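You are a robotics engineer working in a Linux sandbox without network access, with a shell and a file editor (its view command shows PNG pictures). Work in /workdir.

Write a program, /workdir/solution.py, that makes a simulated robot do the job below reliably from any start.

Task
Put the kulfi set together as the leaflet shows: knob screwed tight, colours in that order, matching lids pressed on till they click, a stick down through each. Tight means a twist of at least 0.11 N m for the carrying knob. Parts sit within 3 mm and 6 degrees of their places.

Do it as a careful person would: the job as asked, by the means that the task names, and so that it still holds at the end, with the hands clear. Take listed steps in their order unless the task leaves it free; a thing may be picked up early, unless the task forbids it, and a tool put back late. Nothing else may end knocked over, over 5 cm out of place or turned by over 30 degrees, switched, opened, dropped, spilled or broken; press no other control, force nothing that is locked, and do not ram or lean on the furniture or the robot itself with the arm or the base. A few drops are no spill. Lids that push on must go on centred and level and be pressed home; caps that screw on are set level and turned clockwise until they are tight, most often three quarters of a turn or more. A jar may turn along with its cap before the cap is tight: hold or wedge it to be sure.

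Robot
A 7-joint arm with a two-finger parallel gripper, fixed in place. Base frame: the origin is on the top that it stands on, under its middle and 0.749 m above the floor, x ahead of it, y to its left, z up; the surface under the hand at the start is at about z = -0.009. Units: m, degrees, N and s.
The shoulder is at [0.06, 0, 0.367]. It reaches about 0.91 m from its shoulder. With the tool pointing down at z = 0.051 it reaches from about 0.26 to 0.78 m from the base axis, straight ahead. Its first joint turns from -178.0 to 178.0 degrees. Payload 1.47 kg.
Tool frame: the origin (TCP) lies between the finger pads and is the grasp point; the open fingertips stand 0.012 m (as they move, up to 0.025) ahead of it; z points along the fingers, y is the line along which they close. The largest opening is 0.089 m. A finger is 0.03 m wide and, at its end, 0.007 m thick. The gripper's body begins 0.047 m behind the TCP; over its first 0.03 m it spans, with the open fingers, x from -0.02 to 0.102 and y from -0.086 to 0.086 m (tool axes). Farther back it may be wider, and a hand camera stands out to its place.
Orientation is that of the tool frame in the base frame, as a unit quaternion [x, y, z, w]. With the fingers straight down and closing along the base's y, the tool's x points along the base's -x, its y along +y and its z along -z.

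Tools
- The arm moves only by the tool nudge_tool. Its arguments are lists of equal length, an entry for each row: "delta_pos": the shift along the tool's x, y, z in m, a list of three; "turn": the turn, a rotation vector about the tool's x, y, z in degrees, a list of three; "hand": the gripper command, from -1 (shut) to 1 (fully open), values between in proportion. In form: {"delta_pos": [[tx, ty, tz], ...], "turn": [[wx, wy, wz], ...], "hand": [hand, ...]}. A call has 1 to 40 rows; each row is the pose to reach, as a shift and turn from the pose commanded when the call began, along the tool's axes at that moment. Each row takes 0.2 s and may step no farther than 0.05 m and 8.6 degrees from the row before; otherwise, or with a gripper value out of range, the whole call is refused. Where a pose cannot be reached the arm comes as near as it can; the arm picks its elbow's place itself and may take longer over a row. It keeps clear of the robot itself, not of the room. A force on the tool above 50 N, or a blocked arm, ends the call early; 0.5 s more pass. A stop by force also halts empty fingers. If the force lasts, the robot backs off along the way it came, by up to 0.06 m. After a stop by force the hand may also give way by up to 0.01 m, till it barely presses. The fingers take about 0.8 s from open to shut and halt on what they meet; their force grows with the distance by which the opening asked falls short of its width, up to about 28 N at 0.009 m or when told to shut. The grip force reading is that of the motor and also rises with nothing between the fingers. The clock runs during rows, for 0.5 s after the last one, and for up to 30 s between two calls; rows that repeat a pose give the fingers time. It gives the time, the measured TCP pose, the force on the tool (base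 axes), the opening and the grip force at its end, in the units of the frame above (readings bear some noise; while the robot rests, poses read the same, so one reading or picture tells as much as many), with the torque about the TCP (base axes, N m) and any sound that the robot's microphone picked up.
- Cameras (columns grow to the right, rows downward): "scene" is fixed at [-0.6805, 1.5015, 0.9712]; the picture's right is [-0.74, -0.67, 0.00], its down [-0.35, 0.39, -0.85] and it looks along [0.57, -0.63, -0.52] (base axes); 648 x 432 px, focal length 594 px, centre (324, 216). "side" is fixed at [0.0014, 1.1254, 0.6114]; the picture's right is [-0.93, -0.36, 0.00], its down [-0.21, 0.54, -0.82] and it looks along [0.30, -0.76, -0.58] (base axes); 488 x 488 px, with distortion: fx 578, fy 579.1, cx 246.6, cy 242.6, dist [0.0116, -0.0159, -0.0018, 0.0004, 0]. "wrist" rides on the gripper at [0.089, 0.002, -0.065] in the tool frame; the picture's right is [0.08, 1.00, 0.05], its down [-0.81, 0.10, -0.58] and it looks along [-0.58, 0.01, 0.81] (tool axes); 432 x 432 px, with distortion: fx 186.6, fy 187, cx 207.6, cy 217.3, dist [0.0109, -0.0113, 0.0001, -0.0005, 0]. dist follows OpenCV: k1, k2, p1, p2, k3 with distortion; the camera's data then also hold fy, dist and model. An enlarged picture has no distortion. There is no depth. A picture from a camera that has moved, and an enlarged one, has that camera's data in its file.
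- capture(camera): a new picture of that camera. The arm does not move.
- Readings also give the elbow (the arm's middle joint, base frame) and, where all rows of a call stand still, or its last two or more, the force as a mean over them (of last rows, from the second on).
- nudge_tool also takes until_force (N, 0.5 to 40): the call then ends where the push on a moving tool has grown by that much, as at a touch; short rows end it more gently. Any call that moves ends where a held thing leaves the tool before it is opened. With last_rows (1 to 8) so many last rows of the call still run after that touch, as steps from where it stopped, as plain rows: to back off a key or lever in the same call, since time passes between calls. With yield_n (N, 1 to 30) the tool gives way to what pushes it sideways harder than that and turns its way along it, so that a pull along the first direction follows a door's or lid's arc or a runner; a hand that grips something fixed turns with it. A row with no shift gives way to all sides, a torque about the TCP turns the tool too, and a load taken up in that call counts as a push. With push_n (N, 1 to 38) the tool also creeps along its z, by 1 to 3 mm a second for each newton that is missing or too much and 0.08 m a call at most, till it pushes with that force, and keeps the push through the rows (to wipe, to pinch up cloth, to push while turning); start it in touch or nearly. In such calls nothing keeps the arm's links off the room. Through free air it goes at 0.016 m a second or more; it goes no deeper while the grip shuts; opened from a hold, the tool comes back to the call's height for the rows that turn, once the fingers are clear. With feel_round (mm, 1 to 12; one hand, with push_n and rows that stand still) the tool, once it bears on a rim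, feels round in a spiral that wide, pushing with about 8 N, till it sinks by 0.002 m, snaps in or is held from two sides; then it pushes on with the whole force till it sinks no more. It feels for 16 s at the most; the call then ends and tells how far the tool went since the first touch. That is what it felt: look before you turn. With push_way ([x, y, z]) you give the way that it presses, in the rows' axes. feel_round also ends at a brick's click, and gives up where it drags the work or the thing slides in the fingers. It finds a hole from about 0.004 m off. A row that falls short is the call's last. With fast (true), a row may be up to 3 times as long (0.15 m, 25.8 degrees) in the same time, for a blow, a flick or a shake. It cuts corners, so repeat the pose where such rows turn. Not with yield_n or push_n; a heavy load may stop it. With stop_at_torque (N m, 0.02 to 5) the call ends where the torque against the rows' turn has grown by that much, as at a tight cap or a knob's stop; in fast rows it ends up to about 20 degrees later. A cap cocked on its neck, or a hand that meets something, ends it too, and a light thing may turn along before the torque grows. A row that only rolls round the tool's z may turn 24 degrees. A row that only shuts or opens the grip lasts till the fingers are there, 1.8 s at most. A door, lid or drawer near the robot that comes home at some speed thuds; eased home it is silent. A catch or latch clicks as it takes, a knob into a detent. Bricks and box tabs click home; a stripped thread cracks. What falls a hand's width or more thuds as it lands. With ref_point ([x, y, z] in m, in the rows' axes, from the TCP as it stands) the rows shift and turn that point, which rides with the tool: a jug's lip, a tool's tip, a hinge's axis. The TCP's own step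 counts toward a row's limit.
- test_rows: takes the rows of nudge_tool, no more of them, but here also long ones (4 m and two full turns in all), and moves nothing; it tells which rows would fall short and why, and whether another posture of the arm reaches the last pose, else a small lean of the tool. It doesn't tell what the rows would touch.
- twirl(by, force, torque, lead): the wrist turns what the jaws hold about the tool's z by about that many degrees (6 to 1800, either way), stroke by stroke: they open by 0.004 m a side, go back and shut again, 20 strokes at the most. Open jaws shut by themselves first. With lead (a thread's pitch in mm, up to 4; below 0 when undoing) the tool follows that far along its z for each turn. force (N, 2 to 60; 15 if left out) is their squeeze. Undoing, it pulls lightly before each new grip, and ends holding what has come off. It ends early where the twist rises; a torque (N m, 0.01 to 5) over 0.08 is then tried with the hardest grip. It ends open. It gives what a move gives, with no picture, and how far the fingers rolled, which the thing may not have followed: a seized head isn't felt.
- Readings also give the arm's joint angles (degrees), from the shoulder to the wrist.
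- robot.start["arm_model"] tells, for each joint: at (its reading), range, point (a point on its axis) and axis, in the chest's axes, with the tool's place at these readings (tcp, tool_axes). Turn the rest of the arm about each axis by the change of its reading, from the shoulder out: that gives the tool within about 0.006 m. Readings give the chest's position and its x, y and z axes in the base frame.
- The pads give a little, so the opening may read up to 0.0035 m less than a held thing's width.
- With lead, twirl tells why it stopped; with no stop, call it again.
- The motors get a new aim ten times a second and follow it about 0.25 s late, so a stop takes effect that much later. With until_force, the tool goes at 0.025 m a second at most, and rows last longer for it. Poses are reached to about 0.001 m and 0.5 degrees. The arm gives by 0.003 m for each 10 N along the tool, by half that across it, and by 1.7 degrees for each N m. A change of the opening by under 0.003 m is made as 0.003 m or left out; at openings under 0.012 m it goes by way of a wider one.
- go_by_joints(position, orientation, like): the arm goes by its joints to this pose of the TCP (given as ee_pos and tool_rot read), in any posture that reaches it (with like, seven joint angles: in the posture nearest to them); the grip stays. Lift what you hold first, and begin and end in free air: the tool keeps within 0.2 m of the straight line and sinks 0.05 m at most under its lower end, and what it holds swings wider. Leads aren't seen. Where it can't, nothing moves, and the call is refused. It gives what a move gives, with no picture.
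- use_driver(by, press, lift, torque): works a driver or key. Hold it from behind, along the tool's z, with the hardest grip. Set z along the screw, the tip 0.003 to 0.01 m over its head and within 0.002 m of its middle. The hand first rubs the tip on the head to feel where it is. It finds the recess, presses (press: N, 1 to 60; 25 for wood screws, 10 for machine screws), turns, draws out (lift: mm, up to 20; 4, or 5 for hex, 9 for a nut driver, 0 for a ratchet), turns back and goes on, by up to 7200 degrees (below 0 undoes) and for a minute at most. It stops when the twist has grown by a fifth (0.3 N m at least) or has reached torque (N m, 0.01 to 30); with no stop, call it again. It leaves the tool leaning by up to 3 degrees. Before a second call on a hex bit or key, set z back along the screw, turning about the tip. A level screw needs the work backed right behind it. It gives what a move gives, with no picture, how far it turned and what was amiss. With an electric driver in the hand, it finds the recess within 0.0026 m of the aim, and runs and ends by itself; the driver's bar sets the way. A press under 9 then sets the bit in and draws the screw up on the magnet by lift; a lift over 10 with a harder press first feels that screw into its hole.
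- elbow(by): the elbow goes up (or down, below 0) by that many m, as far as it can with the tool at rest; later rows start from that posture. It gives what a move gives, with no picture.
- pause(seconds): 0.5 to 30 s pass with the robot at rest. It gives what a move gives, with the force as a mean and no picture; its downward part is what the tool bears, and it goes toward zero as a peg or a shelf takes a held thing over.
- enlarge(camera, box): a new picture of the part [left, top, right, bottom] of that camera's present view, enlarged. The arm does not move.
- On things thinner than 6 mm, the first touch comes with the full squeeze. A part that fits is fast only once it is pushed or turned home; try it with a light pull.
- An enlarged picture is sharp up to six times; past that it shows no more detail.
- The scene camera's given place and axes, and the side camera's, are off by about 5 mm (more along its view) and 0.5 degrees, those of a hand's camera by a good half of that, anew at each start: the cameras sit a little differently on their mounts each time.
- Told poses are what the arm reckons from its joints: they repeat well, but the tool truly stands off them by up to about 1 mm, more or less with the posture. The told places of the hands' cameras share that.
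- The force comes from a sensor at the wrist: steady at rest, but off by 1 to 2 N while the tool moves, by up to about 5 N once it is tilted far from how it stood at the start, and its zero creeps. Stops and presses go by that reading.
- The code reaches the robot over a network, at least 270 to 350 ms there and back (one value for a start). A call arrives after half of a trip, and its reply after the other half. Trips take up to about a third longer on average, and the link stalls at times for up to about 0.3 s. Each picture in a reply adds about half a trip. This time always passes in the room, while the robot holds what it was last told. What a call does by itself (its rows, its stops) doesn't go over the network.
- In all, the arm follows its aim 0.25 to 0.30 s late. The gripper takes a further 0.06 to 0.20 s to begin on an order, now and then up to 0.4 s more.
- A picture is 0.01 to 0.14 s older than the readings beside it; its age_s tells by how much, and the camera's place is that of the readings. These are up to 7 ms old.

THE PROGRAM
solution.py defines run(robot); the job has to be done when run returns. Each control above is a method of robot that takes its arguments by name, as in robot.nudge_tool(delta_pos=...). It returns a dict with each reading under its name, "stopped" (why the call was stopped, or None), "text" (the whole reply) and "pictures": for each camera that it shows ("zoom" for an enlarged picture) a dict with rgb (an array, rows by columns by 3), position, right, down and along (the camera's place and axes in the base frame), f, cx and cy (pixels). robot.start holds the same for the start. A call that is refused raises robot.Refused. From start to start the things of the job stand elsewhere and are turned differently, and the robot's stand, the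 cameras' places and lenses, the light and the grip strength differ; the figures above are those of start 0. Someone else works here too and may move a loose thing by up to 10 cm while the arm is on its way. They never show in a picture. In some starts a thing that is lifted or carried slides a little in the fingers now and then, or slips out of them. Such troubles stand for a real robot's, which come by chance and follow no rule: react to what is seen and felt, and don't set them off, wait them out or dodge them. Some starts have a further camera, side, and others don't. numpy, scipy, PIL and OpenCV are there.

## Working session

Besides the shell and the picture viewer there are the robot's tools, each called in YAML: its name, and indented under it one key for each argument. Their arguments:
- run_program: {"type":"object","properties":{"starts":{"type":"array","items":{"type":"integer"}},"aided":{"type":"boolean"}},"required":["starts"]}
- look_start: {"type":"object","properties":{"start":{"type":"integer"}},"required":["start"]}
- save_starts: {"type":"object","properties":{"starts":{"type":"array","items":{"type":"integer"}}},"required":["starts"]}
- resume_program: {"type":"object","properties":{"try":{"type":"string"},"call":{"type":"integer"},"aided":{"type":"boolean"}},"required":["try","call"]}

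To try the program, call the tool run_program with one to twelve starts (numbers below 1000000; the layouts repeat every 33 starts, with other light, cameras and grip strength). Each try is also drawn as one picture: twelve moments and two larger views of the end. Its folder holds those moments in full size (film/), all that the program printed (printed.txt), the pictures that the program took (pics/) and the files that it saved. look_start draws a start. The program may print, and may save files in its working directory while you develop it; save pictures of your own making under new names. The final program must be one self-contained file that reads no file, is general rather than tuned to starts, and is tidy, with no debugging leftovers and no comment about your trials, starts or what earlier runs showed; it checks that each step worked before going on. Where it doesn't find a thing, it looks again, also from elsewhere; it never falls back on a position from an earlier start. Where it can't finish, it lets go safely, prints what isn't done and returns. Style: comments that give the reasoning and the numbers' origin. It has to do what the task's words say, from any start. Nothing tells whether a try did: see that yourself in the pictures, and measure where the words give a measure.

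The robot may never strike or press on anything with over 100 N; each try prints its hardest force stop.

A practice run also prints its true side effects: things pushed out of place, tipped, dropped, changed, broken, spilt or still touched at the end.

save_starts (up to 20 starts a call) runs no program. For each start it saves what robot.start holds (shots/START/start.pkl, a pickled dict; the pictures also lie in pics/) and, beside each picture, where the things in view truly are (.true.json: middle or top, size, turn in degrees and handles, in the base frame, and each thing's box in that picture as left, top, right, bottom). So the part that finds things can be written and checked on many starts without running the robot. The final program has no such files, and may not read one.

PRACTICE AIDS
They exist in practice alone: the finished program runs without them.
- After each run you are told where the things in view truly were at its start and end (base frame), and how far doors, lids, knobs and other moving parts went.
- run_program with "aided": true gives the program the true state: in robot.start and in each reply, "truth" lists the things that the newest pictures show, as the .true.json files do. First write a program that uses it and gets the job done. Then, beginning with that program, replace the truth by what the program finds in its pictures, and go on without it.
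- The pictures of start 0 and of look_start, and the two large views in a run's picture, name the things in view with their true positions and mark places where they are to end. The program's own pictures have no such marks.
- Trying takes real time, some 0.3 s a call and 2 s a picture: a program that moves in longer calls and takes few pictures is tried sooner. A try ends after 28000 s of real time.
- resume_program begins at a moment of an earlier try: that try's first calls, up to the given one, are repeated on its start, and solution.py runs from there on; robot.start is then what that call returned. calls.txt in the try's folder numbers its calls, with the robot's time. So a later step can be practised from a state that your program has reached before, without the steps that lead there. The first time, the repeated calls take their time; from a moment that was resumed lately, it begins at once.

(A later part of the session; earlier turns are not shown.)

```bash
cd /workdir && cat src/c_*.py src/d_*.py src/e_*.py
```

```text
# --------------------------------------------------------------------------------------- camera

def edge_field(rgb):
    """The edges' direction at each pixel as (cos, sin) of twice its normal's angle.

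    Its length is near 1 on any clear edge, faint or strong, and near 0 on grain and plain faces, so
    that neither the light nor the colours count.
    """
    smooth = cv2.GaussianBlur(rgb.astype(np.float32), (0, 0), 0.8)
    gx, gy = (cv2.Scharr(smooth, -1, *order, scale=1 / 32) for order in ((1, 0), (0, 1)))
    xx, yy, xy = dot(gx, gx), dot(gy, gy), dot(gx, gy)
    return np.dstack([xx - yy, 2 * xy]) / (xx + yy + 6.0 ** 2)[..., None]


def sample(image, pixels):
    """The image's values at pixels (..., 2), 0 outside."""
    flat = np.asarray(pixels, np.float32).reshape(-1, 2)
    padded = np.resize(flat, (len(flat) // 1024 + 1, 1024, 2))      # remap takes no very long rows
    values = cv2.remap(image, padded, None, cv2.INTER_LINEAR).reshape(-1, *image.shape[2:])
    return values[:len(flat)].reshape(pixels.shape[:-1] + image.shape[2:])


class View:
    """An enlarged picture from the hand camera, and where it was taken from."""

    def __init__(self, picture, mount_error):
        self.rgb = picture["rgb"]
        self.focal = picture["f"]
        self.centre = np.array([picture["cx"], picture["cy"]]) - 0.5    # to the pixels' middles
        self.told_eye = np.array(picture["position"])
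        self.told_axes = np.array([picture["right"], picture["down"], picture["along"]]).T
        self.smooth = cv2.GaussianBlur(self.rgb.astype(np.float32), (0, 0), 0.7)
        self.edges = edge_field(self.rgb)
        self.correct(mount_error)

    def correct(self, mount_error):
        """Allow for the camera's shift (m) and turn on its bracket, both in its own axes."""
        self.mount_error = mount_error
        self.eye = self.told_eye + self.told_axes @ mount_error[:3]
        self.axes = self.told_axes @ Rotation.from_rotvec(mount_error[3:], degrees=True).as_matrix()

    def project(self, points):
        local = (points - self.eye) @ self.axes
        return self.centre + self.focal * local[..., :2] / np.maximum(local[..., 2:], 1e-3)

    def inside(self, pixels):
        return np.all((pixels > 3) & (pixels < np.array(self.rgb.shape[1::-1]) - 4), axis=-1)

    def trace(self, points, tangents):
        """Pixels of points on curves, and the curves' normals in the picture."""
        pixels = self.project(points)
        return pixels, unit(self.project(points + 1e-4 * tangents) - pixels)[..., ::-1] * [1, -1]

    def pixels_per_m(self, point):
        return self.focal / max((point - self.eye) @ self.axes[:, 2], 0.02)


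class Camera:
    """The camera on the hand."""

    # The open fingers come into view 44 degrees from the tool's z, and the narrowest lens ends 7
    # degrees the other way; this is the middle of what lies between.
    GAZE = about("y", -18) @ UP

    def __init__(self, robot, arm):
        self.robot, self.arm = robot, arm
        picture = robot.capture(camera="wrist")["pictures"]["wrist"]
        self.lens = View(picture, np.zeros(6))
        self.place = (self.lens.eye - arm.pos) @ arm.rot
        self.axes = arm.rot.T @ self.lens.axes
        self.mount_error = np.zeros(6)

    def zoom(self, target, radius):
        """An enlarged picture of the ball round `target`."""
        arm, size = self.arm, np.array(self.lens.rgb.shape[1::-1])
        local = ((target - arm.pos) @ arm.rot - self.place) @ self.axes
        rim = local + radius * toward(np.arange(0, 360, 30)) @ swing(UP, local).T
        pixels = self.lens.centre + self.lens.focal * rim[:, :2] / np.maximum(rim[:, 2:], 1e-3)
        low, high = np.clip(pixels.min(axis=0), 0, size), np.clip(pixels.max(axis=0), 0, size)
        half = np.clip((high - low).max() / 2, size.min() / 12, size.min() / 2 - 1)     # sixfold at most
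        middle = np.clip((low + high) / 2, half + 0.5, size - half - 0.5)
        reply = self.robot.enlarge(camera="wrist", box=[*(middle - half).tolist(), *(middle + half).tolist()])
        return View(reply["pictures"]["zoom"], self.mount_error)

    def standpoint(self, target, rot, distance):
        """Where the TCP has to be for the camera to gaze at `target` from this distance."""
        return target - rot @ (self.place + distance * self.GAZE)


# --------------------------------------------------------------------------------------- shapes

# Which part of a rim shows: where a face with this normal (outward, upward) is turned to the eye.
WHOLE, NEAR, FAR = (0, 1), (1, 0), (-1, 0)


@dataclass(eq=False)
class Shape:
    """A kind of thing at scale 1, in mm from the middle of its foot."""
    name: str
    rims: list = ()         # level circles, the plainest first: middle, radius, the part that shows
    cones: list = ()        # the sides of its body: radius and height at either end
    lines: list = ()        # straight edges: their two ends

    def outline(self, eye):
        """Points on the edges that show from `eye`, and the edges' directions there."""
        points, tangents = [np.empty((0, 3))], [np.empty((0, 3))]
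        for centre, radius, (outward, upward) in self.rims:
            spokes = toward(np.linspace(0, 360, int(10 * radius ** 0.5), endpoint=False))
            rim = centre + radius * spokes
            shows = dot(eye - rim, outward * spokes + upward * UP) > 0
            points.append(rim[shows])
            tangents.append(np.cross(UP, spokes[shows]))
        lines = [np.array(ends, float) for ends in self.lines]
        for r0, z0, r1, z1 in self.cones:
            cosine = (r0 + (r1 - r0) * (eye[2] - z0) / (z1 - z0)) / max(norm(level(eye)), 1e-6)
            if abs(cosine) < 1:
                for spoke in toward(heading(eye) + np.degrees(np.arccos(cosine)) * np.array([1, -1])):
                    lines.append((r0 * spoke + z0 * UP, r1 * spoke + z1 * UP))
        for a, b in lines:
            points.append(np.linspace(a, b, int(2 + 2 * norm(b - a) ** 0.5))[1:-1])
            tangents.append(np.broadcast_to(unit(b - a), points[-1].shape))
        return np.concatenate(points), np.concatenate(tangents)


@dataclass(eq=False)
class Thing:
    """A shape at a place."""
    shape: Shape
    foot: np.ndarray
    scale: float = 1.0
    rot: np.ndarray = field(default_factory=lambda: np.eye(3))
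    colour: str = ""
    sunk: float = -1.0      # up to this height (mm) it is hidden in what holds it
    match: float = 0.0      # the share of its outline that the pictures bore out

    @property
    def axis(self):
        return self.rot[:, 2]

    @property
    def head(self):
        """The middle of its plainest rim."""
        return self.point(self.shape.rims[0][0])

    def point(self, local):
        return self.foot + self.scale * MM * np.asarray(local) @ self.rot.T

    def local(self, point):
        return (point - self.foot) @ self.rot / (self.scale * MM)

    def moved(self, shift, rot=np.eye(3), pivot=np.zeros(3)):
        return replace(self, foot=pivot + shift + rot @ (self.foot - pivot), rot=rot @ self.rot)

    def outline(self, view):
        points, tangents = self.shape.outline(self.local(view.eye))
        return points[points[:, 2] > self.sunk], tangents[points[:, 2] > self.sunk]

    def rim_points(self):
        spokes = toward(np.arange(0, 360, 15))
        return self.point(np.concatenate([centre + radius * spokes for centre, radius, _ in self.shape.rims]))


# All measures were taken from close views.  The set comes in sizes some percent apart, all of its
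# parts alike, so one scale is found from the stand.
RINGS = 64.3 * toward(np.arange(0, 360, 60))
RING = Shape("ring", [(65.8 * UP, 24.5, WHOLE), (65.8 * UP, 20.9, FAR), (62.3 * UP, 19.6, FAR), (64.3 * UP, 19.6, NEAR)])
STAND = Shape("stand", [(7.5 * UP, 89.5, WHOLE), (111.7 * UP, 6.8, WHOLE), (123.8 * UP, 2.4, FAR)]
              + [(ring + centre, radius, part) for ring in RINGS for centre, radius, part in RING.rims],
              [(6.8, 70, 6.8, 111.7)])
KNOB = Shape("knob", [(31.6 * UP, 15.8, WHOLE), (36 * UP, 11.8, WHOLE), (18 * UP, 15.8, NEAR), (0 * UP, 9, (1, -0.4))],
             [(15.8, 18, 15.8, 31.6)])
MOULD = Shape("mould", [(98 * UP, 20.2, WHOLE), (96.6 * UP, 22, FAR), (0 * UP, 13, (1, -0.1))], [(13, 0, 22, 89)])
LID = Shape("lid", [(11 * UP, 25.5, WHOLE), (0 * UP, 25.5, NEAR), (22.7 * UP, 7.2, WHOLE), (22.7 * UP, 5.5, WHOLE)],
            [(7.2, 11, 7.2, 22.7)])
STICK = Shape("stick", [(150.5 * UP, 1.9, WHOLE), (0.5 * UP, 1.9, NEAR)], [(2.4, 2, 2.4, 149)])

HOLES = np.array([(x, y, 34) for x in (0, -45.3, 45.3) for y in (-17.1, 17.1)])
HOLE_DEPTH = 30
BLOCK_TOP = [(-59.2, -31.1, 34), (59.2, -31.1, 34), (59.2, 31.1, 34), (-59.2, 31.1, 34)]
BLOCK = Shape("block", [(hole, 3.6, NEAR) for hole in HOLES], lines=list(zip(BLOCK_TOP, np.roll(BLOCK_TOP, 1, axis=0))))

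# The leaflet: x runs to the reader's right and y up the sheet, which leans back.
LEAFLET_SLOPE = about("x", 60)
LEAFLET_ROWS = (3, 11, 98, 186, 273, 305)
LEAFLET = Shape("leaflet", lines=[((-200, y, 0), (200, y, 0)) for y in LEAFLET_ROWS]
                + [((x, 11, 0), (x, 273, 0)) for x in (-210, -201, -67, 67, 201, 210)])
BLANK_PAPER = [(x, y, 0) for x in (-85, -50, 50, 85) for y in (45, 135, 235)]
STEP_MOULDS = [[(118, 240, 0), (151, 227, 0)], [(-153, 144, 0), (-116, 153, 0)], [(1, 154, 0), (-1, 132, 0)]]
FROM_ABOVE = (135, 48, 0) + 25 * toward(np.arange(0, 360, 60))


@dataclass
class Handling:
    """How a part is gripped and where it goes, in mm."""
    tips: float         # the fingertips' height on the part
    width: float        # its width there
    squeeze: float      # how far under that width the fingers are told to go
    lift: float         # how high the hand hovers over it, and lifts it straight
    seat: float         # its foot's height over the foot of what carries it
    entry: float        # how deep it goes into or over that
    play: float         # how far off the middle it still goes in


# The thin moulds get about 15 N; the other parts are solid where they are gripped.
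HANDLING = {KNOB: Handling(tips=19, width=31.2, squeeze=10, lift=70, seat=117.7, entry=6.1, play=0.8),
            MOULD: Handling(tips=86, width=44, squeeze=5.5, lift=115, seat=8, entry=58, play=2),
            LID: Handling(tips=13, width=14.2, squeeze=10, lift=70, seat=91.3, entry=6.7, play=1.5),
            STICK: Handling(tips=128, width=4.8, squeeze=10, lift=70, seat=-86, entry=109, play=2.5)}
# ------------------------------------------------------------------------- fitting to pictures

def agreement(view, pixels, normals):
    """Near 1 where the picture has an edge with this normal, near 0 where it has none."""
    return dot(sample(view.edges, pixels), toward(2 * heading(normals))[..., :2])


def match(thing, views):
    """The share of the thing's outline that the pictures bear out."""
    total, seen = 0, 0
    for view in views:
        points, tangents = thing.outline(view)
        pixels, normals = view.trace(thing.point(points), tangents @ thing.rot.T)
        total += agreement(view, pixels, normals).sum()
        seen += view.inside(pixels).sum()
    return total / max(seen, len(points))


def best_pose(thing, views, feet, rots, thinning=1):
    """The thing in that one of many poses which the pictures bear out best."""
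    feet, rots = np.broadcast_arrays(feet[..., None, :], inverse(rots))
    total = 0
    for view in views:
        points, tangents = (part[::thinning] for part in thing.outline(view))
        places = feet[..., :1, :] + thing.scale * MM * points @ rots
        total += agreement(view, *view.trace(places, tangents @ rots)).sum(axis=-1)
    best = np.unravel_index(total.argmax(), total.shape)
    return replace(thing, foot=feet[best][0], rot=rots[best].T)


def nearest_edges(view, pixels, normals, reach):
    """How far along each normal the likeliest edge within `reach` pixels lies, and if there is one."""
    pixels, normals = pixels[:, None], normals[:, None]
    steps = np.arange(-reach - 1.5, reach + 1.6, 0.5)
    profile = sample(view.smooth, pixels + steps[:, None] * normals)
    slope = norm(profile[:, 3:] - profile[:, :-3])
    before, here, after = slope[:, :-2], slope[:, 1:-1], slope[:, 2:]
    vertex = (before - after) / np.minimum(before - 2 * here + after, -1e-6)
    steps = steps[1:-4] + 0.75 + 0.25 * np.clip(vertex, -1, 1)
    along = agreement(view, pixels + steps[..., None] * normals, normals)
    appeal = ((here > before) & (here >= after) & (along > 0.15)) * along * here ** 0.5 * np.exp(-(steps / reach) ** 2)
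    return steps[np.arange(len(steps)), appeal.argmax(axis=1)], (appeal * view.inside(pixels)).any(axis=1)


def fit(guess, views, shift, turn=0, scale=0, mount=0, axes=np.eye(3), pivot=None, reach=10 * MM, start=0):
    """The thing's pose that lays its outline on the pictures' edges.

    `shift`, `turn` (both along `axes`) and `scale` tell how far off the guess may be, and `mount`
    the same for the camera's mount, which is then corrected in the views; 0 holds a value fixed.
    Edges are sought within `reach` of the outline at first, then ever more narrowly.
    """
    spread = np.concatenate([np.broadcast_to(s, n) for s, n in ((shift, 3), (turn, 3), (scale, 1), (mount, 6))])
    pivot = guess.foot if pivot is None else pivot
    free = np.eye(13)[spread > 0]

    def posed(change):
        x = change * spread
        if np.any(mount):
            for view in views:
                view.correct(x[7:])
        thing = guess.moved(axes @ x[:3], Rotation.from_rotvec(axes @ x[3:6], degrees=True).as_matrix(), pivot)
        return replace(thing, scale=guess.scale * (1 + x[6]))

    change = np.zeros(13) + start
    for narrowing in 0.8 ** np.arange(14):
        system, wanted = [np.eye(len(free))], [-free @ change]
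        for view in views:
            thing = posed(change)
            points, tangents = thing.outline(view)
            pixels, normals = view.trace(thing.point(points), tangents @ thing.rot.T)
            width = max(narrowing * reach * view.pixels_per_m(pivot), 2)
            offsets, found = nearest_edges(view, pixels, normals, width)
            # An edge's error is taken as half the search's width; those far off count ever less.
            weight = found / np.hypot(width / 2, 0.7 * offsets)
            moves = [dot(view.project(posed(change + 0.01 * way).point(points)) - pixels, normals) for way in free]
            system.append(100 * np.transpose(moves) * weight[:, None])
            wanted.append(offsets * weight)
        change = change + np.linalg.lstsq(np.concatenate(system), np.concatenate(wanted), rcond=None)[0] @ free
    thing = posed(change)
    return replace(thing, match=match(thing, views))


def fit_widely(guess, views, tries, **spreads):
    """The best of several fits from scattered starts: a single one may settle on wrong edges."""
    starts = np.random.default_rng(0).normal(size=(tries, 13)) * np.linspace(0, 2, tries)[:, None]
    return max((fit(guess, views, start=start, **spreads) for start in starts), key=lambda thing: thing.match)


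# ----------------------------------------------------------------------- searching the pictures

PLAN_STEP = 1.5 * MM        # about a pixel of the sweep's pictures


class Plan:
    """The views' edges laid onto a level square round `middle`.  What lies at that height has its
    true shape there and the same place in all views; the rest is blurred."""

    def __init__(self, views, middle, half):
        ticks = np.arange(-half, half, PLAN_STEP)
        self.points = middle + np.stack(np.meshgrid(ticks, ticks, [0]), axis=-1)[:, :, 0]
        total, weights = np.zeros((len(ticks), len(ticks), 2)), 0.02
        for view in views:
            if view.inside(view.project(self.points[::8, ::8])).any():
                pixels = view.project(self.points)
                blur = 0.4 * PLAN_STEP * view.focal / (view.eye[2] - middle[2])
                # Steep views count most: they are the sharpest, and the least is hidden from them.
                weight = view.inside(pixels)[..., None] * unit(view.eye - self.points)[..., 2:] ** 4
                total += weight * edge_field(sample(cv2.GaussianBlur(view.rgb, (0, 0), blur), pixels))
                weights += weight
        self.edges = (total / weights).astype(np.float32)

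    def score(self, points, tangents):
        """How well the edges bear out this curve when it is centred on each of the plan's points."""
        cells = np.round(points[:, 1::-1] / PLAN_STEP).astype(int)
        half = abs(cells).max()
        kernel = np.zeros((2 * half + 1, 2 * half + 1, 2), np.float32)
        np.add.at(kernel, tuple((cells + half).T), -toward(2 * heading(tangents))[:, :2] / len(cells))
        return sum(cv2.filter2D(self.edges[..., k], -1, kernel[..., k], borderType=cv2.BORDER_CONSTANT) for k in (0, 1))

    def find(self, curves, least=0.2):
        """Where any of the curves shows, the clearest first: the place and the curve's index."""
        scores = np.array([self.score(*curve) for curve in curves])
        score = scores.max(axis=0)
        top = (score >= cv2.dilate(score, np.ones((21, 21)))) & (score > least)
        order = np.argsort(-score[top])
        return list(zip(self.points[top][order], scores[:, top].argmax(axis=0)[order]))


def circle(radius):
    spokes = toward(np.arange(360))
    return radius * spokes, np.cross(UP, spokes)


def spot(shape, views, ground, half, scales):
    """Guesses at upright things of this shape that stand round the point `ground`, the best first."""
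    centre, radius, _ = shape.rims[0]
    plan = Plan(views, ground + np.mean(scales) * MM * centre, half)
    found = plan.find([circle(scale * MM * radius) for scale in scales])
    return [Thing(shape, place - scales[k] * MM * centre, scales[k]) for place, k in found]


def clearest(views, point, count=3):
    """The views that show `point` best: well inside the picture, and from steeply above."""
    def merit(view):
        inside = view.inside(view.project(point + 0.03 * toward(np.arange(0, 360, 45)))).mean()
        return inside * unit(view.eye - point)[2]

    return sorted(views, key=merit, reverse=True)[:count]


# --------------------------------------------------------------------------------------- colours

HUES = {"yellow": 44, "green": 93, "pink": -22}


def tint(thing, spots, radius, views):
    """The mean colour round these spots of a thing."""
    points = thing.point(np.reshape(spots, (-1, 1, 3)) + radius * toward(np.arange(0, 360, 30)))
    found = [sample(view.smooth, view.project(points))[view.inside(view.project(points))] for view in views]
    return np.concatenate(found + [np.ones((1, 3))]).mean(axis=0)


def colour_name(rgb):
    """Which of the set's colours this is, with white paper as (1, 1, 1); "" for none of them."""
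    chroma = rgb @ toward(np.array([0, 120, 240])) / rgb.max()
    if norm(chroma) < 0.25 and rgb.max() < 0.7:
        return "black"
    name = min(HUES, key=lambda name: abs(wrap(HUES[name] - heading(chroma))))
    return name if norm(chroma) > 0.15 and abs(wrap(HUES[name] - heading(chroma))) < 35 else ""
```

```bash
cd /workdir && cat src/f_*.py src/g_*.py
```

```text
# ---------------------------------------------------------------------------------------- scene

# The outline of a thing in plain view is borne out to 0.6 or more, a wrong guess to 0.45 at most.
SEEN = 0.52
GLIMPSED = 0.33         # for things that are partly hidden, and sought only where they should be
MOUNT_SPREAD = np.array([0.003] * 3 + [0.3] * 3)        # as stated for the hand's camera
TRAY_FLOOR = 0.004


def find_stand(views, ground, half, scales):
    """The empty stand, wherever it is round the point `ground`."""
    for guess in spot(STAND, views, ground, half, scales)[:3]:
        near = clearest(views, guess.foot)
        guess = best_pose(guess, near, guess.foot, about("z", np.arange(0, 60, 2)))
        stand = fit_widely(guess, near, 4, shift=4 * MM, turn=(0, 0, 3), scale=0.02)
        if stand.match > SEEN - 0.1:        # the camera is not calibrated yet
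            return stand
    raise Setback("the stand is not in sight")


def calibrate(stand, views):
    """The stand's pose and size, and the camera's mount error, from views taken all round it."""
    # A shifted camera shifts the stand by as much in each view.  That gives a start for the fit.
    feet = []
    for view in views:
        alone = find_stand([view], stand.foot, 0.12, stand.scale * np.array([0.97, 0.985, 1, 1.015, 1.03]))
        feet.append(view.eye + (alone.foot - view.eye) * stand.scale / alone.scale)
    system = np.block([[np.eye(3), -view.axes] for view in views] + [[np.zeros((3, 3)), 0.2 * np.eye(3)]])
    foot, shift = np.linalg.lstsq(system, np.ravel(feet + [np.zeros(3)]), rcond=None)[0].reshape(2, 3)
    start = np.concatenate([np.zeros(7), shift / MOUNT_SPREAD[:3], np.zeros(3)])
    stand = fit(replace(stand, foot=foot), views, 5 * MM, (0, 0, 3), 0.03, MOUNT_SPREAD, reach=6 * MM, start=start)
    if min(match(stand, [view]) for view in views) < SEEN:
        raise Setback("the views of the stand disagree")
    return stand, views[0].mount_error


def find_leaflet(views, stand):
    """The leaflet faces the stand.  Its rows give its heading and distance, its columns the rest."""
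    views = sorted(views, key=lambda view: norm(view.eye - stand.foot))[:12]
    away = heading(stand.foot - SHOULDER) + np.arange(-110, 110, 1.5)
    rows = Thing(Shape("rows", lines=[((-100, y, 0), (100, y, 0)) for y in LEAFLET_ROWS]), stand.foot)
    rows = best_pose(rows, views, stand.foot + np.arange(0.06, 0.32, 0.003)[:, None, None] * toward(away),
                     about("z", away - 90) @ LEAFLET_SLOPE, thinning=6)
    leaflet = best_pose(replace(rows, shape=LEAFLET), views,
                        rows.foot + np.arange(-0.2, 0.2, 0.002)[:, None] * rows.rot[:, 0], rows.rot)
    leaflet = fit(leaflet, views, 3 * MM, 1, reach=4 * MM)
    if leaflet.match < SEEN:
        raise Setback("the leaflet is not in sight")
    return leaflet


class Scene:
    """What is known of the things on the table."""

    def __init__(self, stand, views):
        self.scale, self.table = stand.scale, stand.foot[2]
        self.leaflet = find_leaflet(views, stand)
        self.white = tint(self.leaflet, BLANK_PAPER, 5, views)
        self.step_colours = [self.colour(self.leaflet, spots, 3, views) for spots in STEP_MOULDS]
        ring_colours = [self.colour(self.leaflet, disc, 6, views) for disc in FROM_ABOVE]
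        if sorted(self.step_colours) != sorted(HUES) or sorted(ring_colours) != sorted(2 * self.step_colours):
            raise Setback("the leaflet's colours could not be read")

        # The rings are alike; they are counted from the reader's right, as in the view from above.
        right = heading(self.leaflet.rot[:, 0])
        stand = replace(stand, rot=about("z", right + wrap(heading(stand.rot[:, 0]) - right, 60)), colour="black")
        rings = [Thing(RING, stand.point(ring), self.scale, colour=colour) for ring, colour in zip(RINGS, ring_colours)]
        # A stack is the stand or a ring, with the colour that it takes, and the parts fitted on it.
        self.stacks = [[base] for base in [stand] + rings]
        self.block = None
        self.loose = []
        self.take_stock(views)

    @property
    def stand(self):
        return self.stacks[0][0]

    def colour(self, thing, spots, radius, views):
        return colour_name(tint(thing, spots, radius, views) / self.white)

    def ground(self, point):
        return level(point) + (self.table + TRAY_FLOOR) * UP

    def take_stock(self, views):
        """Find all loose parts anew."""
        self.loose, self.block = [], None
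        for shape in (KNOB, MOULD, LID):
            self.notice(shape, views, self.stand.foot, 0.65)
        self.find_sticks(views, self.stand.foot, 0.55)

    def notice(self, shape, views, middle, half):
        """Add the upright parts of this shape that stand round `middle` to those known."""
        centre, radius, _ = shape.rims[0]
        for guess in spot(shape, views, self.ground(middle), half, [self.scale])[:20]:
            near = clearest(views, guess.head)
            part = fit(guess, near, 3 * MM, reach=4 * MM)
            part.colour = self.colour(part, centre, 0.75 * radius, near)
            fits = part.match > SEEN and part.colour in (["black"] if shape is KNOB else HUES)
            on_table = abs(part.foot[2] - self.table) < 0.012 and robot_room(part.foot) > -0.02
            taken = any(norm(level(other.foot - part.foot)) < other.scale * MM * other.shape.rims[0][1]
                        for other in [self.stand] + self.loose)
            if fits and on_table and not taken:
                self.loose.append(part)

    def find_sticks(self, views, middle, half):
        """Find the block round `middle`, and the sticks that stand in it."""
        self.loose = [part for part in self.loose if part.sunk < 0]
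        turns = about("z", np.arange(0, 180, 3))
        points, tangents = BLOCK.outline(500 * UP)
        top = self.scale * MM * HOLES[0, 2] * UP
        curves = [(self.scale * MM * points @ turn.T, tangents @ turn.T) for turn in turns]
        blocks = [fit(Thing(BLOCK, place - top, self.scale, turns[k]), clearest(views, place), 3 * MM, (0, 0, 2),
                      reach=4 * MM) for place, k in Plan(views, self.ground(middle) + top, half).find(curves)[:4]]
        block = max(blocks, key=lambda thing: thing.match, default=None)
        if block is None or block.match < SEEN:
            return
        self.block = block
        # The holes let the sticks lean by up to 4 degrees.
        leans = about("x", np.arange(-4, 4.1, 0.3))[:, None] @ about("y", np.arange(-4, 4.1, 0.3))
        leans = leans[angle_between(leans[..., 2], UP) < 4]
        for waist in block.point(HOLES - HOLE_DEPTH / 3 * UP):
            near = clearest(views, waist + 0.07 * UP)
            feet = waist - self.scale * MM * HOLE_DEPTH * 2 / 3 * leans[..., 2]
            stick = best_pose(Thing(STICK, feet[0], self.scale, sunk=HOLE_DEPTH), near, feet, leans)
            stick = fit(stick, near, (0.7 * MM, 0.7 * MM, 0.3 * MM), 1, pivot=waist, reach=1.5 * MM)
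            if stick.match > GLIMPSED:
                self.loose.append(stick)

    def follow_stand(self, views):
        """Find the stand again, with all that is on it: somebody may have moved it."""
        stand, mark = self.stand, self.stacks[0][-1]
        tops = [[part for part in stack if part.shape is not STICK][-1] for stack in self.stacks]
        rims = [(stand.local(top.point(centre)), radius, part)
                for top in tops for centre, radius, part in top.shape.rims[:4] if centre[2] > top.sunk]
        whole = replace(stand, shape=Shape("set", rims))
        found = [whole]
        for guess in spot(mark.shape, views, mark.foot, 0.25, [self.scale])[:5]:
            near = clearest(views, guess.head)
            foot = stand.foot + guess.foot - mark.foot
            guess = best_pose(replace(whole, foot=foot), near, foot, about("z", np.arange(-30, 30)) @ stand.rot)
            found.append(fit(guess, near, (3 * MM, 3 * MM, 0), (0, 0, 2), reach=4 * MM))
        whole = max(found[1:], key=lambda thing: thing.match, default=None)
        if whole is None or whole.match < GLIMPSED:
            raise Setback("the stand is not in sight")
        for stack in self.stacks:
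            stack[:] = [part.moved(whole.foot - stand.foot, whole.rot @ stand.rot.T, stand.foot) for part in stack]

    def obstacles(self, but):
        """Points on the upper edges of whatever stands on the table."""
        things = sum(self.stacks, self.loose) + [self.block]
        return np.concatenate([thing.rim_points() for thing in things if thing not in (None, *but)])

    def room(self, points):
        """How far points are from the leaflet, and from the wall, 0.17 m or more behind its foot."""
        x, _, front = np.moveaxis(MM * self.leaflet.local(points), -1, 0)
        leaflet = np.max([front, abs(x) - 0.21, points[..., 2] - self.leaflet.point((0, 305, 0))[2]], axis=0)
        wall = 0.17 - (points - self.leaflet.foot) @ unit(level(self.leaflet.rot[:, 1]))
        return np.minimum(leaflet, wall)
# ------------------------------------------------------------------------------------- planning

CRUISE = 0.21           # the hand and its load travel above this; the sticks reach 0.175 m
FINGER_ROOM = 0.010     # the fingers open this much wider than the part
YAWS = np.arange(-180.0, 180, 10)
LEANS = np.arange(-30.0, 21, 5)     # with more, the fingers hide the seat from the camera


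def hand_boxes(gap):
    """Boxes (box, axis, low or high) in the tool frame that hold the hand, from pictures of it."""
    g = gap / MM / 2
    # From and to, in mm: x, y, and the height over the fingertips.
    finger = [(-15, 15, g, g + 7.5, 0, 42), (-8, 8, g, g + 15, 11, 42), (-15, 15, g, g + 28, 42, 52),
              (-15, 15, g, g + 39, 52, 63), (-15, 15, g, g + 50, 63, 90)]
    body = [(-28, 28, -54, 54, 66, 100), (-39, 39, -54, 54, 100, 230), (-62, -36, -20, 20, 100, 150)]
    camera = [(70, 112, -14, 14, 76, 115), (35, 80, -14, 14, 105, 160)]
    boxes = MM * np.concatenate([finger, np.multiply(finger, (1, 1, -1, -1, 1, 1)), body, camera]).reshape(-1, 3, 2)
    boxes[:, 2] = finger_reach(gap) - boxes[:, 2]
    return np.sort(boxes)


def hand_corners(gap):
    return np.array([corner for box in hand_boxes(gap) for corner in itertools.product(*box)])


def placed(points, pos, rot):
    """Points of the tool frame in the base frame, for one pose or many."""
    return pos[..., None, :] + points @ inverse(rot)


def hand_room(pos, rot, gap, points):
    """How far the hand stays from these points, up to 0.02 m."""
    boxes = hand_boxes(gap).astype(np.float32)
    points = points[norm(points - pos.reshape(-1, 3).mean(axis=0) - 0.15 * UP) < 0.23]
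    local = ((points - pos[..., None, :]) @ rot).astype(np.float32)
    room = np.full(local.shape[:-2], 0.02)
    for low, high in inverse(boxes):
        x, y, z = np.moveaxis(np.maximum(low - local, local - high), -1, 0)
        room = np.minimum(room, np.maximum(np.maximum(x, y), z).min(axis=-1, initial=1))
    return room


def grip_pose(part, yaw, lean):
    """The TCP and tool axes at which the pads hold `part`, for one yaw and lean or many."""
    handling = HANDLING[part.shape]
    rot = swing(UP, part.axis) @ tool_axes(yaw, lean)
    tips = part.point(handling.tips * UP)
    if part.shape is LID:       # the fingertips' lower corners have to stay off the lid's top
        tips = tips + 0.015 * abs(rot[..., 0] @ part.axis)[..., None] * part.axis
    return tips - finger_reach(part.scale * MM * handling.width) * rot[..., 2], rot


def open_gap(part):
    return part.scale * MM * HANDLING[part.shape].width + FINGER_ROOM


@dataclass
class Route:
    """The hand's way down to a part or a seat."""
    grip: np.ndarray        # the TCP at the bottom,
    hover: np.ndarray       # where it looks from,
    gate: np.ndarray        # and at cruising height
    rot: np.ndarray
    joints: np.ndarray      # at the gate
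    yaw: float
    lean: float


class Routes:
    """The routes to one place, by yaw, lean and family of postures, and what each costs."""

    def __init__(self, planner, part, leans, setting):
        handling = HANDLING[part.shape]
        self.leans = np.array(leans)
        grip, self.rot = grip_pose(part, YAWS[:, None], self.leans)
        if setting:     # from 65 mm over its mouth, the part leaves the seat in sight
            hover = grip + MM * (handling.entry + 65) * UP
        else:           # low parts are lifted along the fingers, which leads away from the plate
            hover = grip + MM * handling.lift * (-self.rot[..., 2] if part.shape in (KNOB, LID) else UP)
        # At cruising height the arm reaches less far out.
        out = level(hover - SHOULDER)
        gate = hover + (np.clip(norm(out), 0, 0.66) - norm(out))[..., None] * unit(out)
        gate[..., 2] = np.maximum(CRUISE + norm(grip - part.foot), hover[..., 2])
        self.places = np.array([grip, hover, gate])

        strains, joints = easiest(self.places, self.rot)
        self.joints = joints[2]
        room = np.min([planner.room(grip + share * (hover - grip), self.rot, part) for share in (0, 0.4)], axis=0)
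        self.cost = strains.max(axis=0) + effort(joints[:-1], joints[1:]).sum(axis=0) + 0.6 * abs(WRIST_SIDE)
        self.cost += (4 * np.maximum(1 - room / 0.012, 0) ** 2 + UNFIT * (room < 0))[..., None]
        for route in planner.failed:
            alike = (norm(grip - route.grip) < 0.02) & (angle_between(self.rot[..., 0], route.rot[:, 0]) < 25)
            self.cost[alike, family(route.joints)] += 3

    def route(self, yaw, lean, kin):
        return Route(*self.places[:, yaw, lean], self.rot[yaw, lean], self.joints[yaw, lean, kin],
                     YAWS[yaw], self.leans[lean])


class Planner:
    """Chooses how the hand comes at the parts."""

    def __init__(self, scene, arm):
        self.scene, self.arm = scene, arm
        self.failed = []        # routes that did not work; others are preferred to them

    def room(self, pos, rot, part):
        """How far the hand stays from everything but `part`, when it is opened for that part."""
        gap = open_gap(part)
        things = hand_room(pos, rot, gap, np.concatenate([self.scene.obstacles([part]), ROBOT_EDGES]))
        corners = placed(hand_corners(gap), pos, rot)
        return np.minimum(things, self.scene.room(corners).min(axis=-1) - 0.01)

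    def route(self, part, leans, setting=False, seat=None, roll=None):
        """The easiest route to `part`, or for `setting` it down there.

        A part keeps its lean in the fingers, so with a `seat` the lean has to suit that too.  With
        `roll`, the last joint is to stand near that angle.
        """
        routes = Routes(self, part, leans, setting)
        cost = routes.cost + effort(self.arm.joints, routes.joints) + abs(routes.leans[:, None]) / 10
        if seat is not None:
            onward = Routes(self, seat, leans, True).cost.min(axis=0)
            cost += (onward[:, None] + 1.2 * abs(WRIST_SIDE[:, None] - WRIST_SIDE)).min(axis=-1)
        if roll is not None:
            cost += np.nan_to_num((routes.joints[..., 6] - roll) / 20) ** 2
        if cost.min() >= UNFIT:
            raise Setback(f"the hand finds no way to the {part.shape.name}")
        return routes.route(*np.unravel_index(cost.argmin(), cost.shape))
```

```bash
cd /workdir && cat src/h_*.py
```

```text
# ------------------------------------------------------------------------------------------ job

class Unseen(Setback):
    """Something is not where it was last seen."""


class Job:
    """The leaflet's steps, one after the other."""

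    def __init__(self, robot):
        self.arm = Arm(robot)
        self.camera = Camera(robot, self.arm)
        self.scene = self.planner = None
        self.route = None       # the way that the hand last came down, while it is down
        self.held = None        # the part in the fingers, in the tool frame

    # ---- getting about

    def room(self, points):
        """How far points are within the space that is free for travelling."""
        if self.scene is None:      # the leaflet and the wall begin beyond this radius
            around = 0.47 - norm(level(points - SHOULDER))
        else:
            around = self.scene.room(points) - 0.03
        return np.min([around, robot_room(points) - 0.01, points[..., 2] - (CRUISE - 0.02)], axis=0)

    def travel(self, joints):
        self.rise()
        load = [self.held.rim_points()[::6]] if self.held else []
        self.arm.travel(joints, np.concatenate([hand_corners(self.arm.gap)] + load), self.room)

    def approach(self, route):
        """Travel to a route's gate and come down to hover."""
        try:
            self.travel(route.joints)
            if not self.arm.reaches([route.hover, route.grip - 0.005 * UP], route.rot):
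                raise Setback("the way down is out of reach")
            self.route = route
            self.arm.move(route.hover, step=0.02, still=2)
        except Setback:
            self.planner.failed.append(route)
            raise

    def hover(self):
        """Go back up to the height from which the hand looks."""
        arm, way = self.arm, self.route.hover - self.route.grip
        if arm.aim[2] < self.route.hover[2] - MM:
            arm.move(arm.aim + way * (self.route.hover[2] - arm.aim[2]) / way[2], step=0.012, still=2)

    def rise(self):
        """Go back up to cruising height by the way that the hand came."""
        if self.route:
            self.hover()
            route, self.route = self.route, None
            self.arm.move(route.gate, route.rot, step=0.025)

    # ---- looking

    def go_to_look(self, pos, rot):
        """Go to the first of these poses that suits the arm; tells whether that worked."""
        cost, joints = easiest(pos, rot)
        cost += effort(self.arm.joints, joints) + 3 * abs(WRIST_SIDE) + np.arange(len(pos))[:, None]
        try:
            if cost.min() < UNFIT:
                self.travel(joints[np.unravel_index(cost.argmin(), cost.shape)])
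                self.arm.rest()
        except Slipped:
            raise
        except Setback:
            return False
        return cost.min() < UNFIT

    def sweep(self, bearings):
        """Pictures of the table from high up, a near and a far one at each of these bearings."""
        self.rise()
        views = []
        if abs(heading(self.arm.pos - SHOULDER) - bearings[0]) > abs(heading(self.arm.pos - SHOULDER) - bearings[-1]):
            bearings = bearings[::-1]
        for bearing in bearings:
            # Held sideways, the camera sees from the robot's foot out to the arm's reach.
            rot = about("z", bearing) @ about("y", -10) @ tool_axes(90, 18)
            eyes = level(SHOULDER) + 0.37 * toward(bearing) + np.outer([0.53, 0.49], UP)
            if self.go_to_look(eyes - rot @ self.camera.place, rot):
                for outward in (-9, 31):
                    views.append(self.camera.zoom(eyes[0] - about("z", bearing) @ about("y", -outward) @ UP, 0.45))
        return views

    def circle_stand(self, stand):
        """Pictures of the stand from all round, at two leans and several distances."""
        middle, views = stand.point(45 * UP), []
        for yaw, lean, distance in ((-130, 18, 0.36), (-75, 0, 0.26), (0, 0, 0.3), (75, 0, 0.26), (130, 18, 0.36)):
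            rot = tool_axes(heading(middle - SHOULDER) + yaw, lean)
            places = [self.camera.standpoint(middle, rot, distance + more) for more in (0, 0.05, 0.1, 0.15)]
            if self.go_to_look(np.array(places), rot):
                views.append(self.camera.zoom(middle, 0.11))
        if len(views) < 4:
            raise Setback("the stand could not be viewed from all round")
        return views

    def study(self):
        """Find the stand, calibrate the camera on it, read the leaflet and find the parts."""
        self.arm.move(level(self.arm.pos) + 0.42 * UP)      # well above the leaflet
        for offset in (0, 8, -8, 4):
            try:
                views = self.sweep(SWEEP + offset)
                stand = find_stand(views, np.array([0.2, 0, 0]), 0.6, np.arange(0.88, 1.13, 0.015))
                stand, mount_error = calibrate(stand, self.circle_stand(stand))
                for view in views:
                    view.correct(mount_error)
                self.scene = Scene(stand, views)
            except Setback as setback:
                trouble = setback
            else:
                self.camera.mount_error = mount_error
                self.planner = Planner(self.scene, self.arm)
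                return
        raise trouble

    def look_round(self, attempt):
        """Find the stand and the loose parts again, from other places at each attempt."""
        bearings = SWEEP + wrap(9 * attempt, 23)
        views = self.sweep(bearings[abs(bearings - heading(self.scene.stand.foot - SHOULDER)) < 100])
        self.scene.follow_stand(views)
        self.scene.take_stock(views)

    def measure(self, thing):
        """A thing on the stand as a close picture shows it, with its plainest rim in the right place."""
        view = self.camera.zoom(thing.head, thing.scale * MM * thing.shape.rims[0][1] + 0.02)
        seen = fit_widely(thing, [view], 4, shift=(1.5 * MM, 1.5 * MM, MM), turn=1, pivot=thing.head, reach=4 * MM)
        if seen.match < GLIMPSED or norm(level(seen.head - thing.head)) > 5 * MM:
            raise Unseen(f"the {thing.shape.name} is not at its place on the stand")
        return seen

    def recheck(self, part):
        """A loose part as it shows from the hovering hand, which also notices new neighbours."""
        scene = self.scene
        if part.sunk > 0:
            scene.find_sticks([self.camera.zoom(scene.block.point(80 * UP), 0.1)], scene.block.foot, 0.15)
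            for seen in scene.loose:
                if norm(seen.foot - part.foot) < 8 * MM:
                    return seen
        else:
            view = self.camera.zoom(part.head, 0.08)
            seen = fit_widely(part, [view], 4, shift=3 * MM, reach=6 * MM)
            scene.loose.remove(part)
            if seen.match > SEEN and norm(level(seen.foot - part.foot)) < 8 * MM:
                scene.loose.append(seen)
                scene.notice(part.shape, [view], part.foot, 0.13)
                return seen
        raise Unseen(f"the {part.shape.name} is no longer where it was")

    def measure_held(self):
        """See how the part sits in the fingers: it can slide and turn between the flat pads."""
        arm, part = self.arm, self.carried()
        points = part.rim_points()
        view = self.camera.zoom(points.mean(axis=0), norm(points - points.mean(axis=0)).max() + 0.008)
        seen = fit_widely(part, [view], 10, shift=(2 * MM, 0.5 * MM, 2 * MM), turn=(0.5, 3, 0.5), axes=arm.rot,
                          pivot=part.point(HANDLING[part.shape].tips * UP), reach=4 * MM)
        if seen.match > GLIMPSED:
            self.held = seen.moved(-arm.pos, arm.rot.T, arm.pos)

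    def carried(self):
        """The held part in the base frame."""
        return self.held.moved(self.arm.pos, self.arm.rot)

    # ---- handling

    def grip(self, part):
        """Come down round a part from hovering, and close the fingers on it."""
        arm, route, handling = self.arm, self.route, HANDLING[part.shape]
        pos, rot = grip_pose(part, route.yaw, route.lean)
        if self.planner.room(pos, rot, part) < -MM:
            raise Setback(f"something now stands beside the {part.shape.name}")
        arm.move(pos + 0.05 * unit(route.hover - route.grip), rot, step=0.02)
        if arm.feel(pos, force=5, step=0.005):
            self.planner.failed.append(route)
            raise Setback(f"the fingers met something on the way to the {part.shape.name}")
        self.close(part)
        self.held = replace(part, sunk=-1).moved(-arm.pos, arm.rot.T, arm.pos)

    def close(self, part):
        arm, handling = self.arm, HANDLING[part.shape]
        width = part.scale * MM * handling.width
        arm.set_gap(max(width - MM * handling.squeeze, 0))
        if abs(arm.opening - width) > 3 * MM:
            arm.set_gap(open_gap(part))
            raise Setback(f"the fingers missed the {part.shape.name}")
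        arm.held_width = arm.opening

    def let_go(self):
        part, self.held = self.held, None
        self.arm.set_gap(open_gap(part))

    def fetch(self, seat):
        """Pick up a part that suits this seat; the nearest first, which frees the way to the rest."""
        parts = [part for part in self.scene.loose if (part.shape, part.colour) == (seat.shape, seat.colour)]
        trouble = Unseen(f"no {describe(seat)} is in sight")
        for part in sorted(parts, key=lambda part: norm(part.foot - SHOULDER)):
            try:
                route = self.planner.route(part, LEANS, seat=seat)
                break
            except Setback as setback:
                trouble = Unseen(setback)
        else:
            raise trouble
        self.rise()
        self.arm.set_gap(open_gap(part))
        self.approach(route)
        part = self.recheck(part)
        self.grip(part)
        self.scene.loose.remove(part)

    def lower(self, seat, offset):
        """Set the held part down on its seat, upright; tells whether it went in all the way."""
        arm, handling, part = self.arm, HANDLING[seat.shape], self.carried()
        turn = swing(part.axis, UP)
        home = seat.foot + offset + turn @ (arm.pos - part.foot)
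        mouth = home + seat.scale * MM * handling.entry * UP
        arm.move(mouth + 0.015 * UP, turn @ arm.rot, step=0.015)
        # Friction leaves the arm a little off its aim, and alike all the way down.
        arm.move(mouth + 0.005 * UP, step=0.004)
        lag = level(arm.aim - arm.pos)
        if handling.entry > 20:
            if arm.feel(mouth + lag - 0.008 * UP) or arm.feel(home + lag + 0.008 * UP, force=5, step=0.005):
                return False
        arm.feel(home + lag - 0.004 * UP, step=0.001)
        return self.carried().foot[2] < seat.foot[2] + 2.5 * MM

    def set_down(self, stack):
        """Carry the held part to the top of a stack and seat it there."""
        arm, shape = self.arm, self.held.shape
        lean = np.degrees(np.arctan2(self.held.axis[0], -self.held.axis[2]))
        self.approach(self.planner.route(seat_on(stack, shape), [lean], setting=True))
        # Where a part stops high, it is looked at again, and then tried round about the aim.
        around = toward(np.array([0, 180, 60, 240, 120, 300]) + self.route.yaw)
        for offsets in ([0 * UP], [0 * UP, *around], [0 * UP, *(1.9 * around @ about("z", 30))]):
            self.hover()
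            self.measure_held()
            seat = seat_on(stack[:-1] + [self.measure(stack[-1])], shape)
            self.free_force = arm.force
            for offset in offsets:
                if self.lower(seat, 1.2 * MM * HANDLING[shape].play * offset):
                    return seat
        self.planner.failed.append(self.route)
        raise Setback(f"the {shape.name} does not go into its seat")

    def press(self):
        """Press the held lid down till it snaps.  Push fits take up to 35 N."""
        arm = self.arm
        for _ in range(25):
            push = arm.force - self.free_force
            if "snap" in arm.heard or push[2] > 41:
                break
            # The arm yields sideways as it presses; following that force keeps the stand in place.
            arm.move(arm.aim - 1.5 * MM * UP + 0.15 * MM * level(push), still=2)
        arm.move(arm.aim + 0.3 * MM * push[2] * UP)
        return "snap" in arm.heard

    def screw(self, knob):
        """Turn the knob down by half turns, then tighten it."""
        arm = self.arm
        self.approach(self.planner.route(knob, [0], roll=-90))
        self.grip(replace(knob, foot=knob.foot + level(self.measure(knob).head - knob.head)))
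        for _ in range(20):     # the thread has six turns of 1 mm
            slack = arm.moment[2]
            if arm.roll(180, advance=0.5 * MM, stop_at_torque=0.06):
                break
            arm.set_gap(open_gap(knob))
            arm.roll(-180)
            self.close(knob)
        for _ in range(25):
            arm.roll(2, still=2)
            if arm.moment[2] - slack > TIGHT:
                return True
        return False

    def fit_part(self, stack, shape):
        """Fetch a part, fit it on the stack, and see that it sits there."""
        if stack[-1].shape is not shape:
            if not self.held:
                self.fetch(seat_on(stack, shape))
            self.arm.heard = ""
            seat = self.set_down(stack)
            if shape is LID and not self.press():
                raise Setback("the lid did not snap")
            self.let_go()
            stack.append(seat)
        if shape is KNOB:
            tight = self.screw(stack[-1])
            self.let_go()
            if not tight:
                raise Setback("the knob does not get tight")
        self.hover()
        self.measure(stack[-1])

    def persist(self, stack, shape):
        lost = False
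        for attempt in range(1, 7):
            try:
                if lost:
                    self.look_round(attempt)
                return self.fit_part(stack, shape)
            except Setback as setback:
                trouble, lost = setback, isinstance(setback, (Unseen, Slipped))
                print(f"{shape.name}: {setback}")
                if isinstance(setback, Slipped):
                    self.held = None
        raise trouble

    def steps(self):
        """The leaflet's steps as (stack, shape of the part that goes on it)."""
        centre, *rings = self.scene.stacks
        rings.sort(key=lambda stack: norm(stack[0].foot - SHOULDER))
        by_step = sorted(rings, key=lambda stack: self.scene.step_colours.index(stack[0].colour))
        return ([(centre, KNOB)] + [(ring, MOULD) for ring in by_step]
                + [(ring, LID) for ring in rings[::-1]] + [(ring, STICK) for ring in rings])


SWEEP = np.arange(-130, 101, 23)
TIGHT = 0.2


def describe(part):
    return f"{part.colour} {part.shape.name}".strip()


def seat_on(stack, shape):
    """A part of this shape as it sits when it has just been set on the stack."""
    handling, carrier = HANDLING[shape], stack[-1]
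    foot = carrier.point((handling.seat + handling.entry) * UP) - carrier.scale * MM * handling.entry * UP
    return Thing(shape, foot, carrier.scale, colour="" if shape is STICK else stack[0].colour,
                 sunk=handling.entry if shape in (MOULD, STICK) else -1)


def run(robot):
    job = Job(robot)
    job.study()
    for stack, shape in job.steps():
        job.persist(stack, shape)
    job.rise()
```

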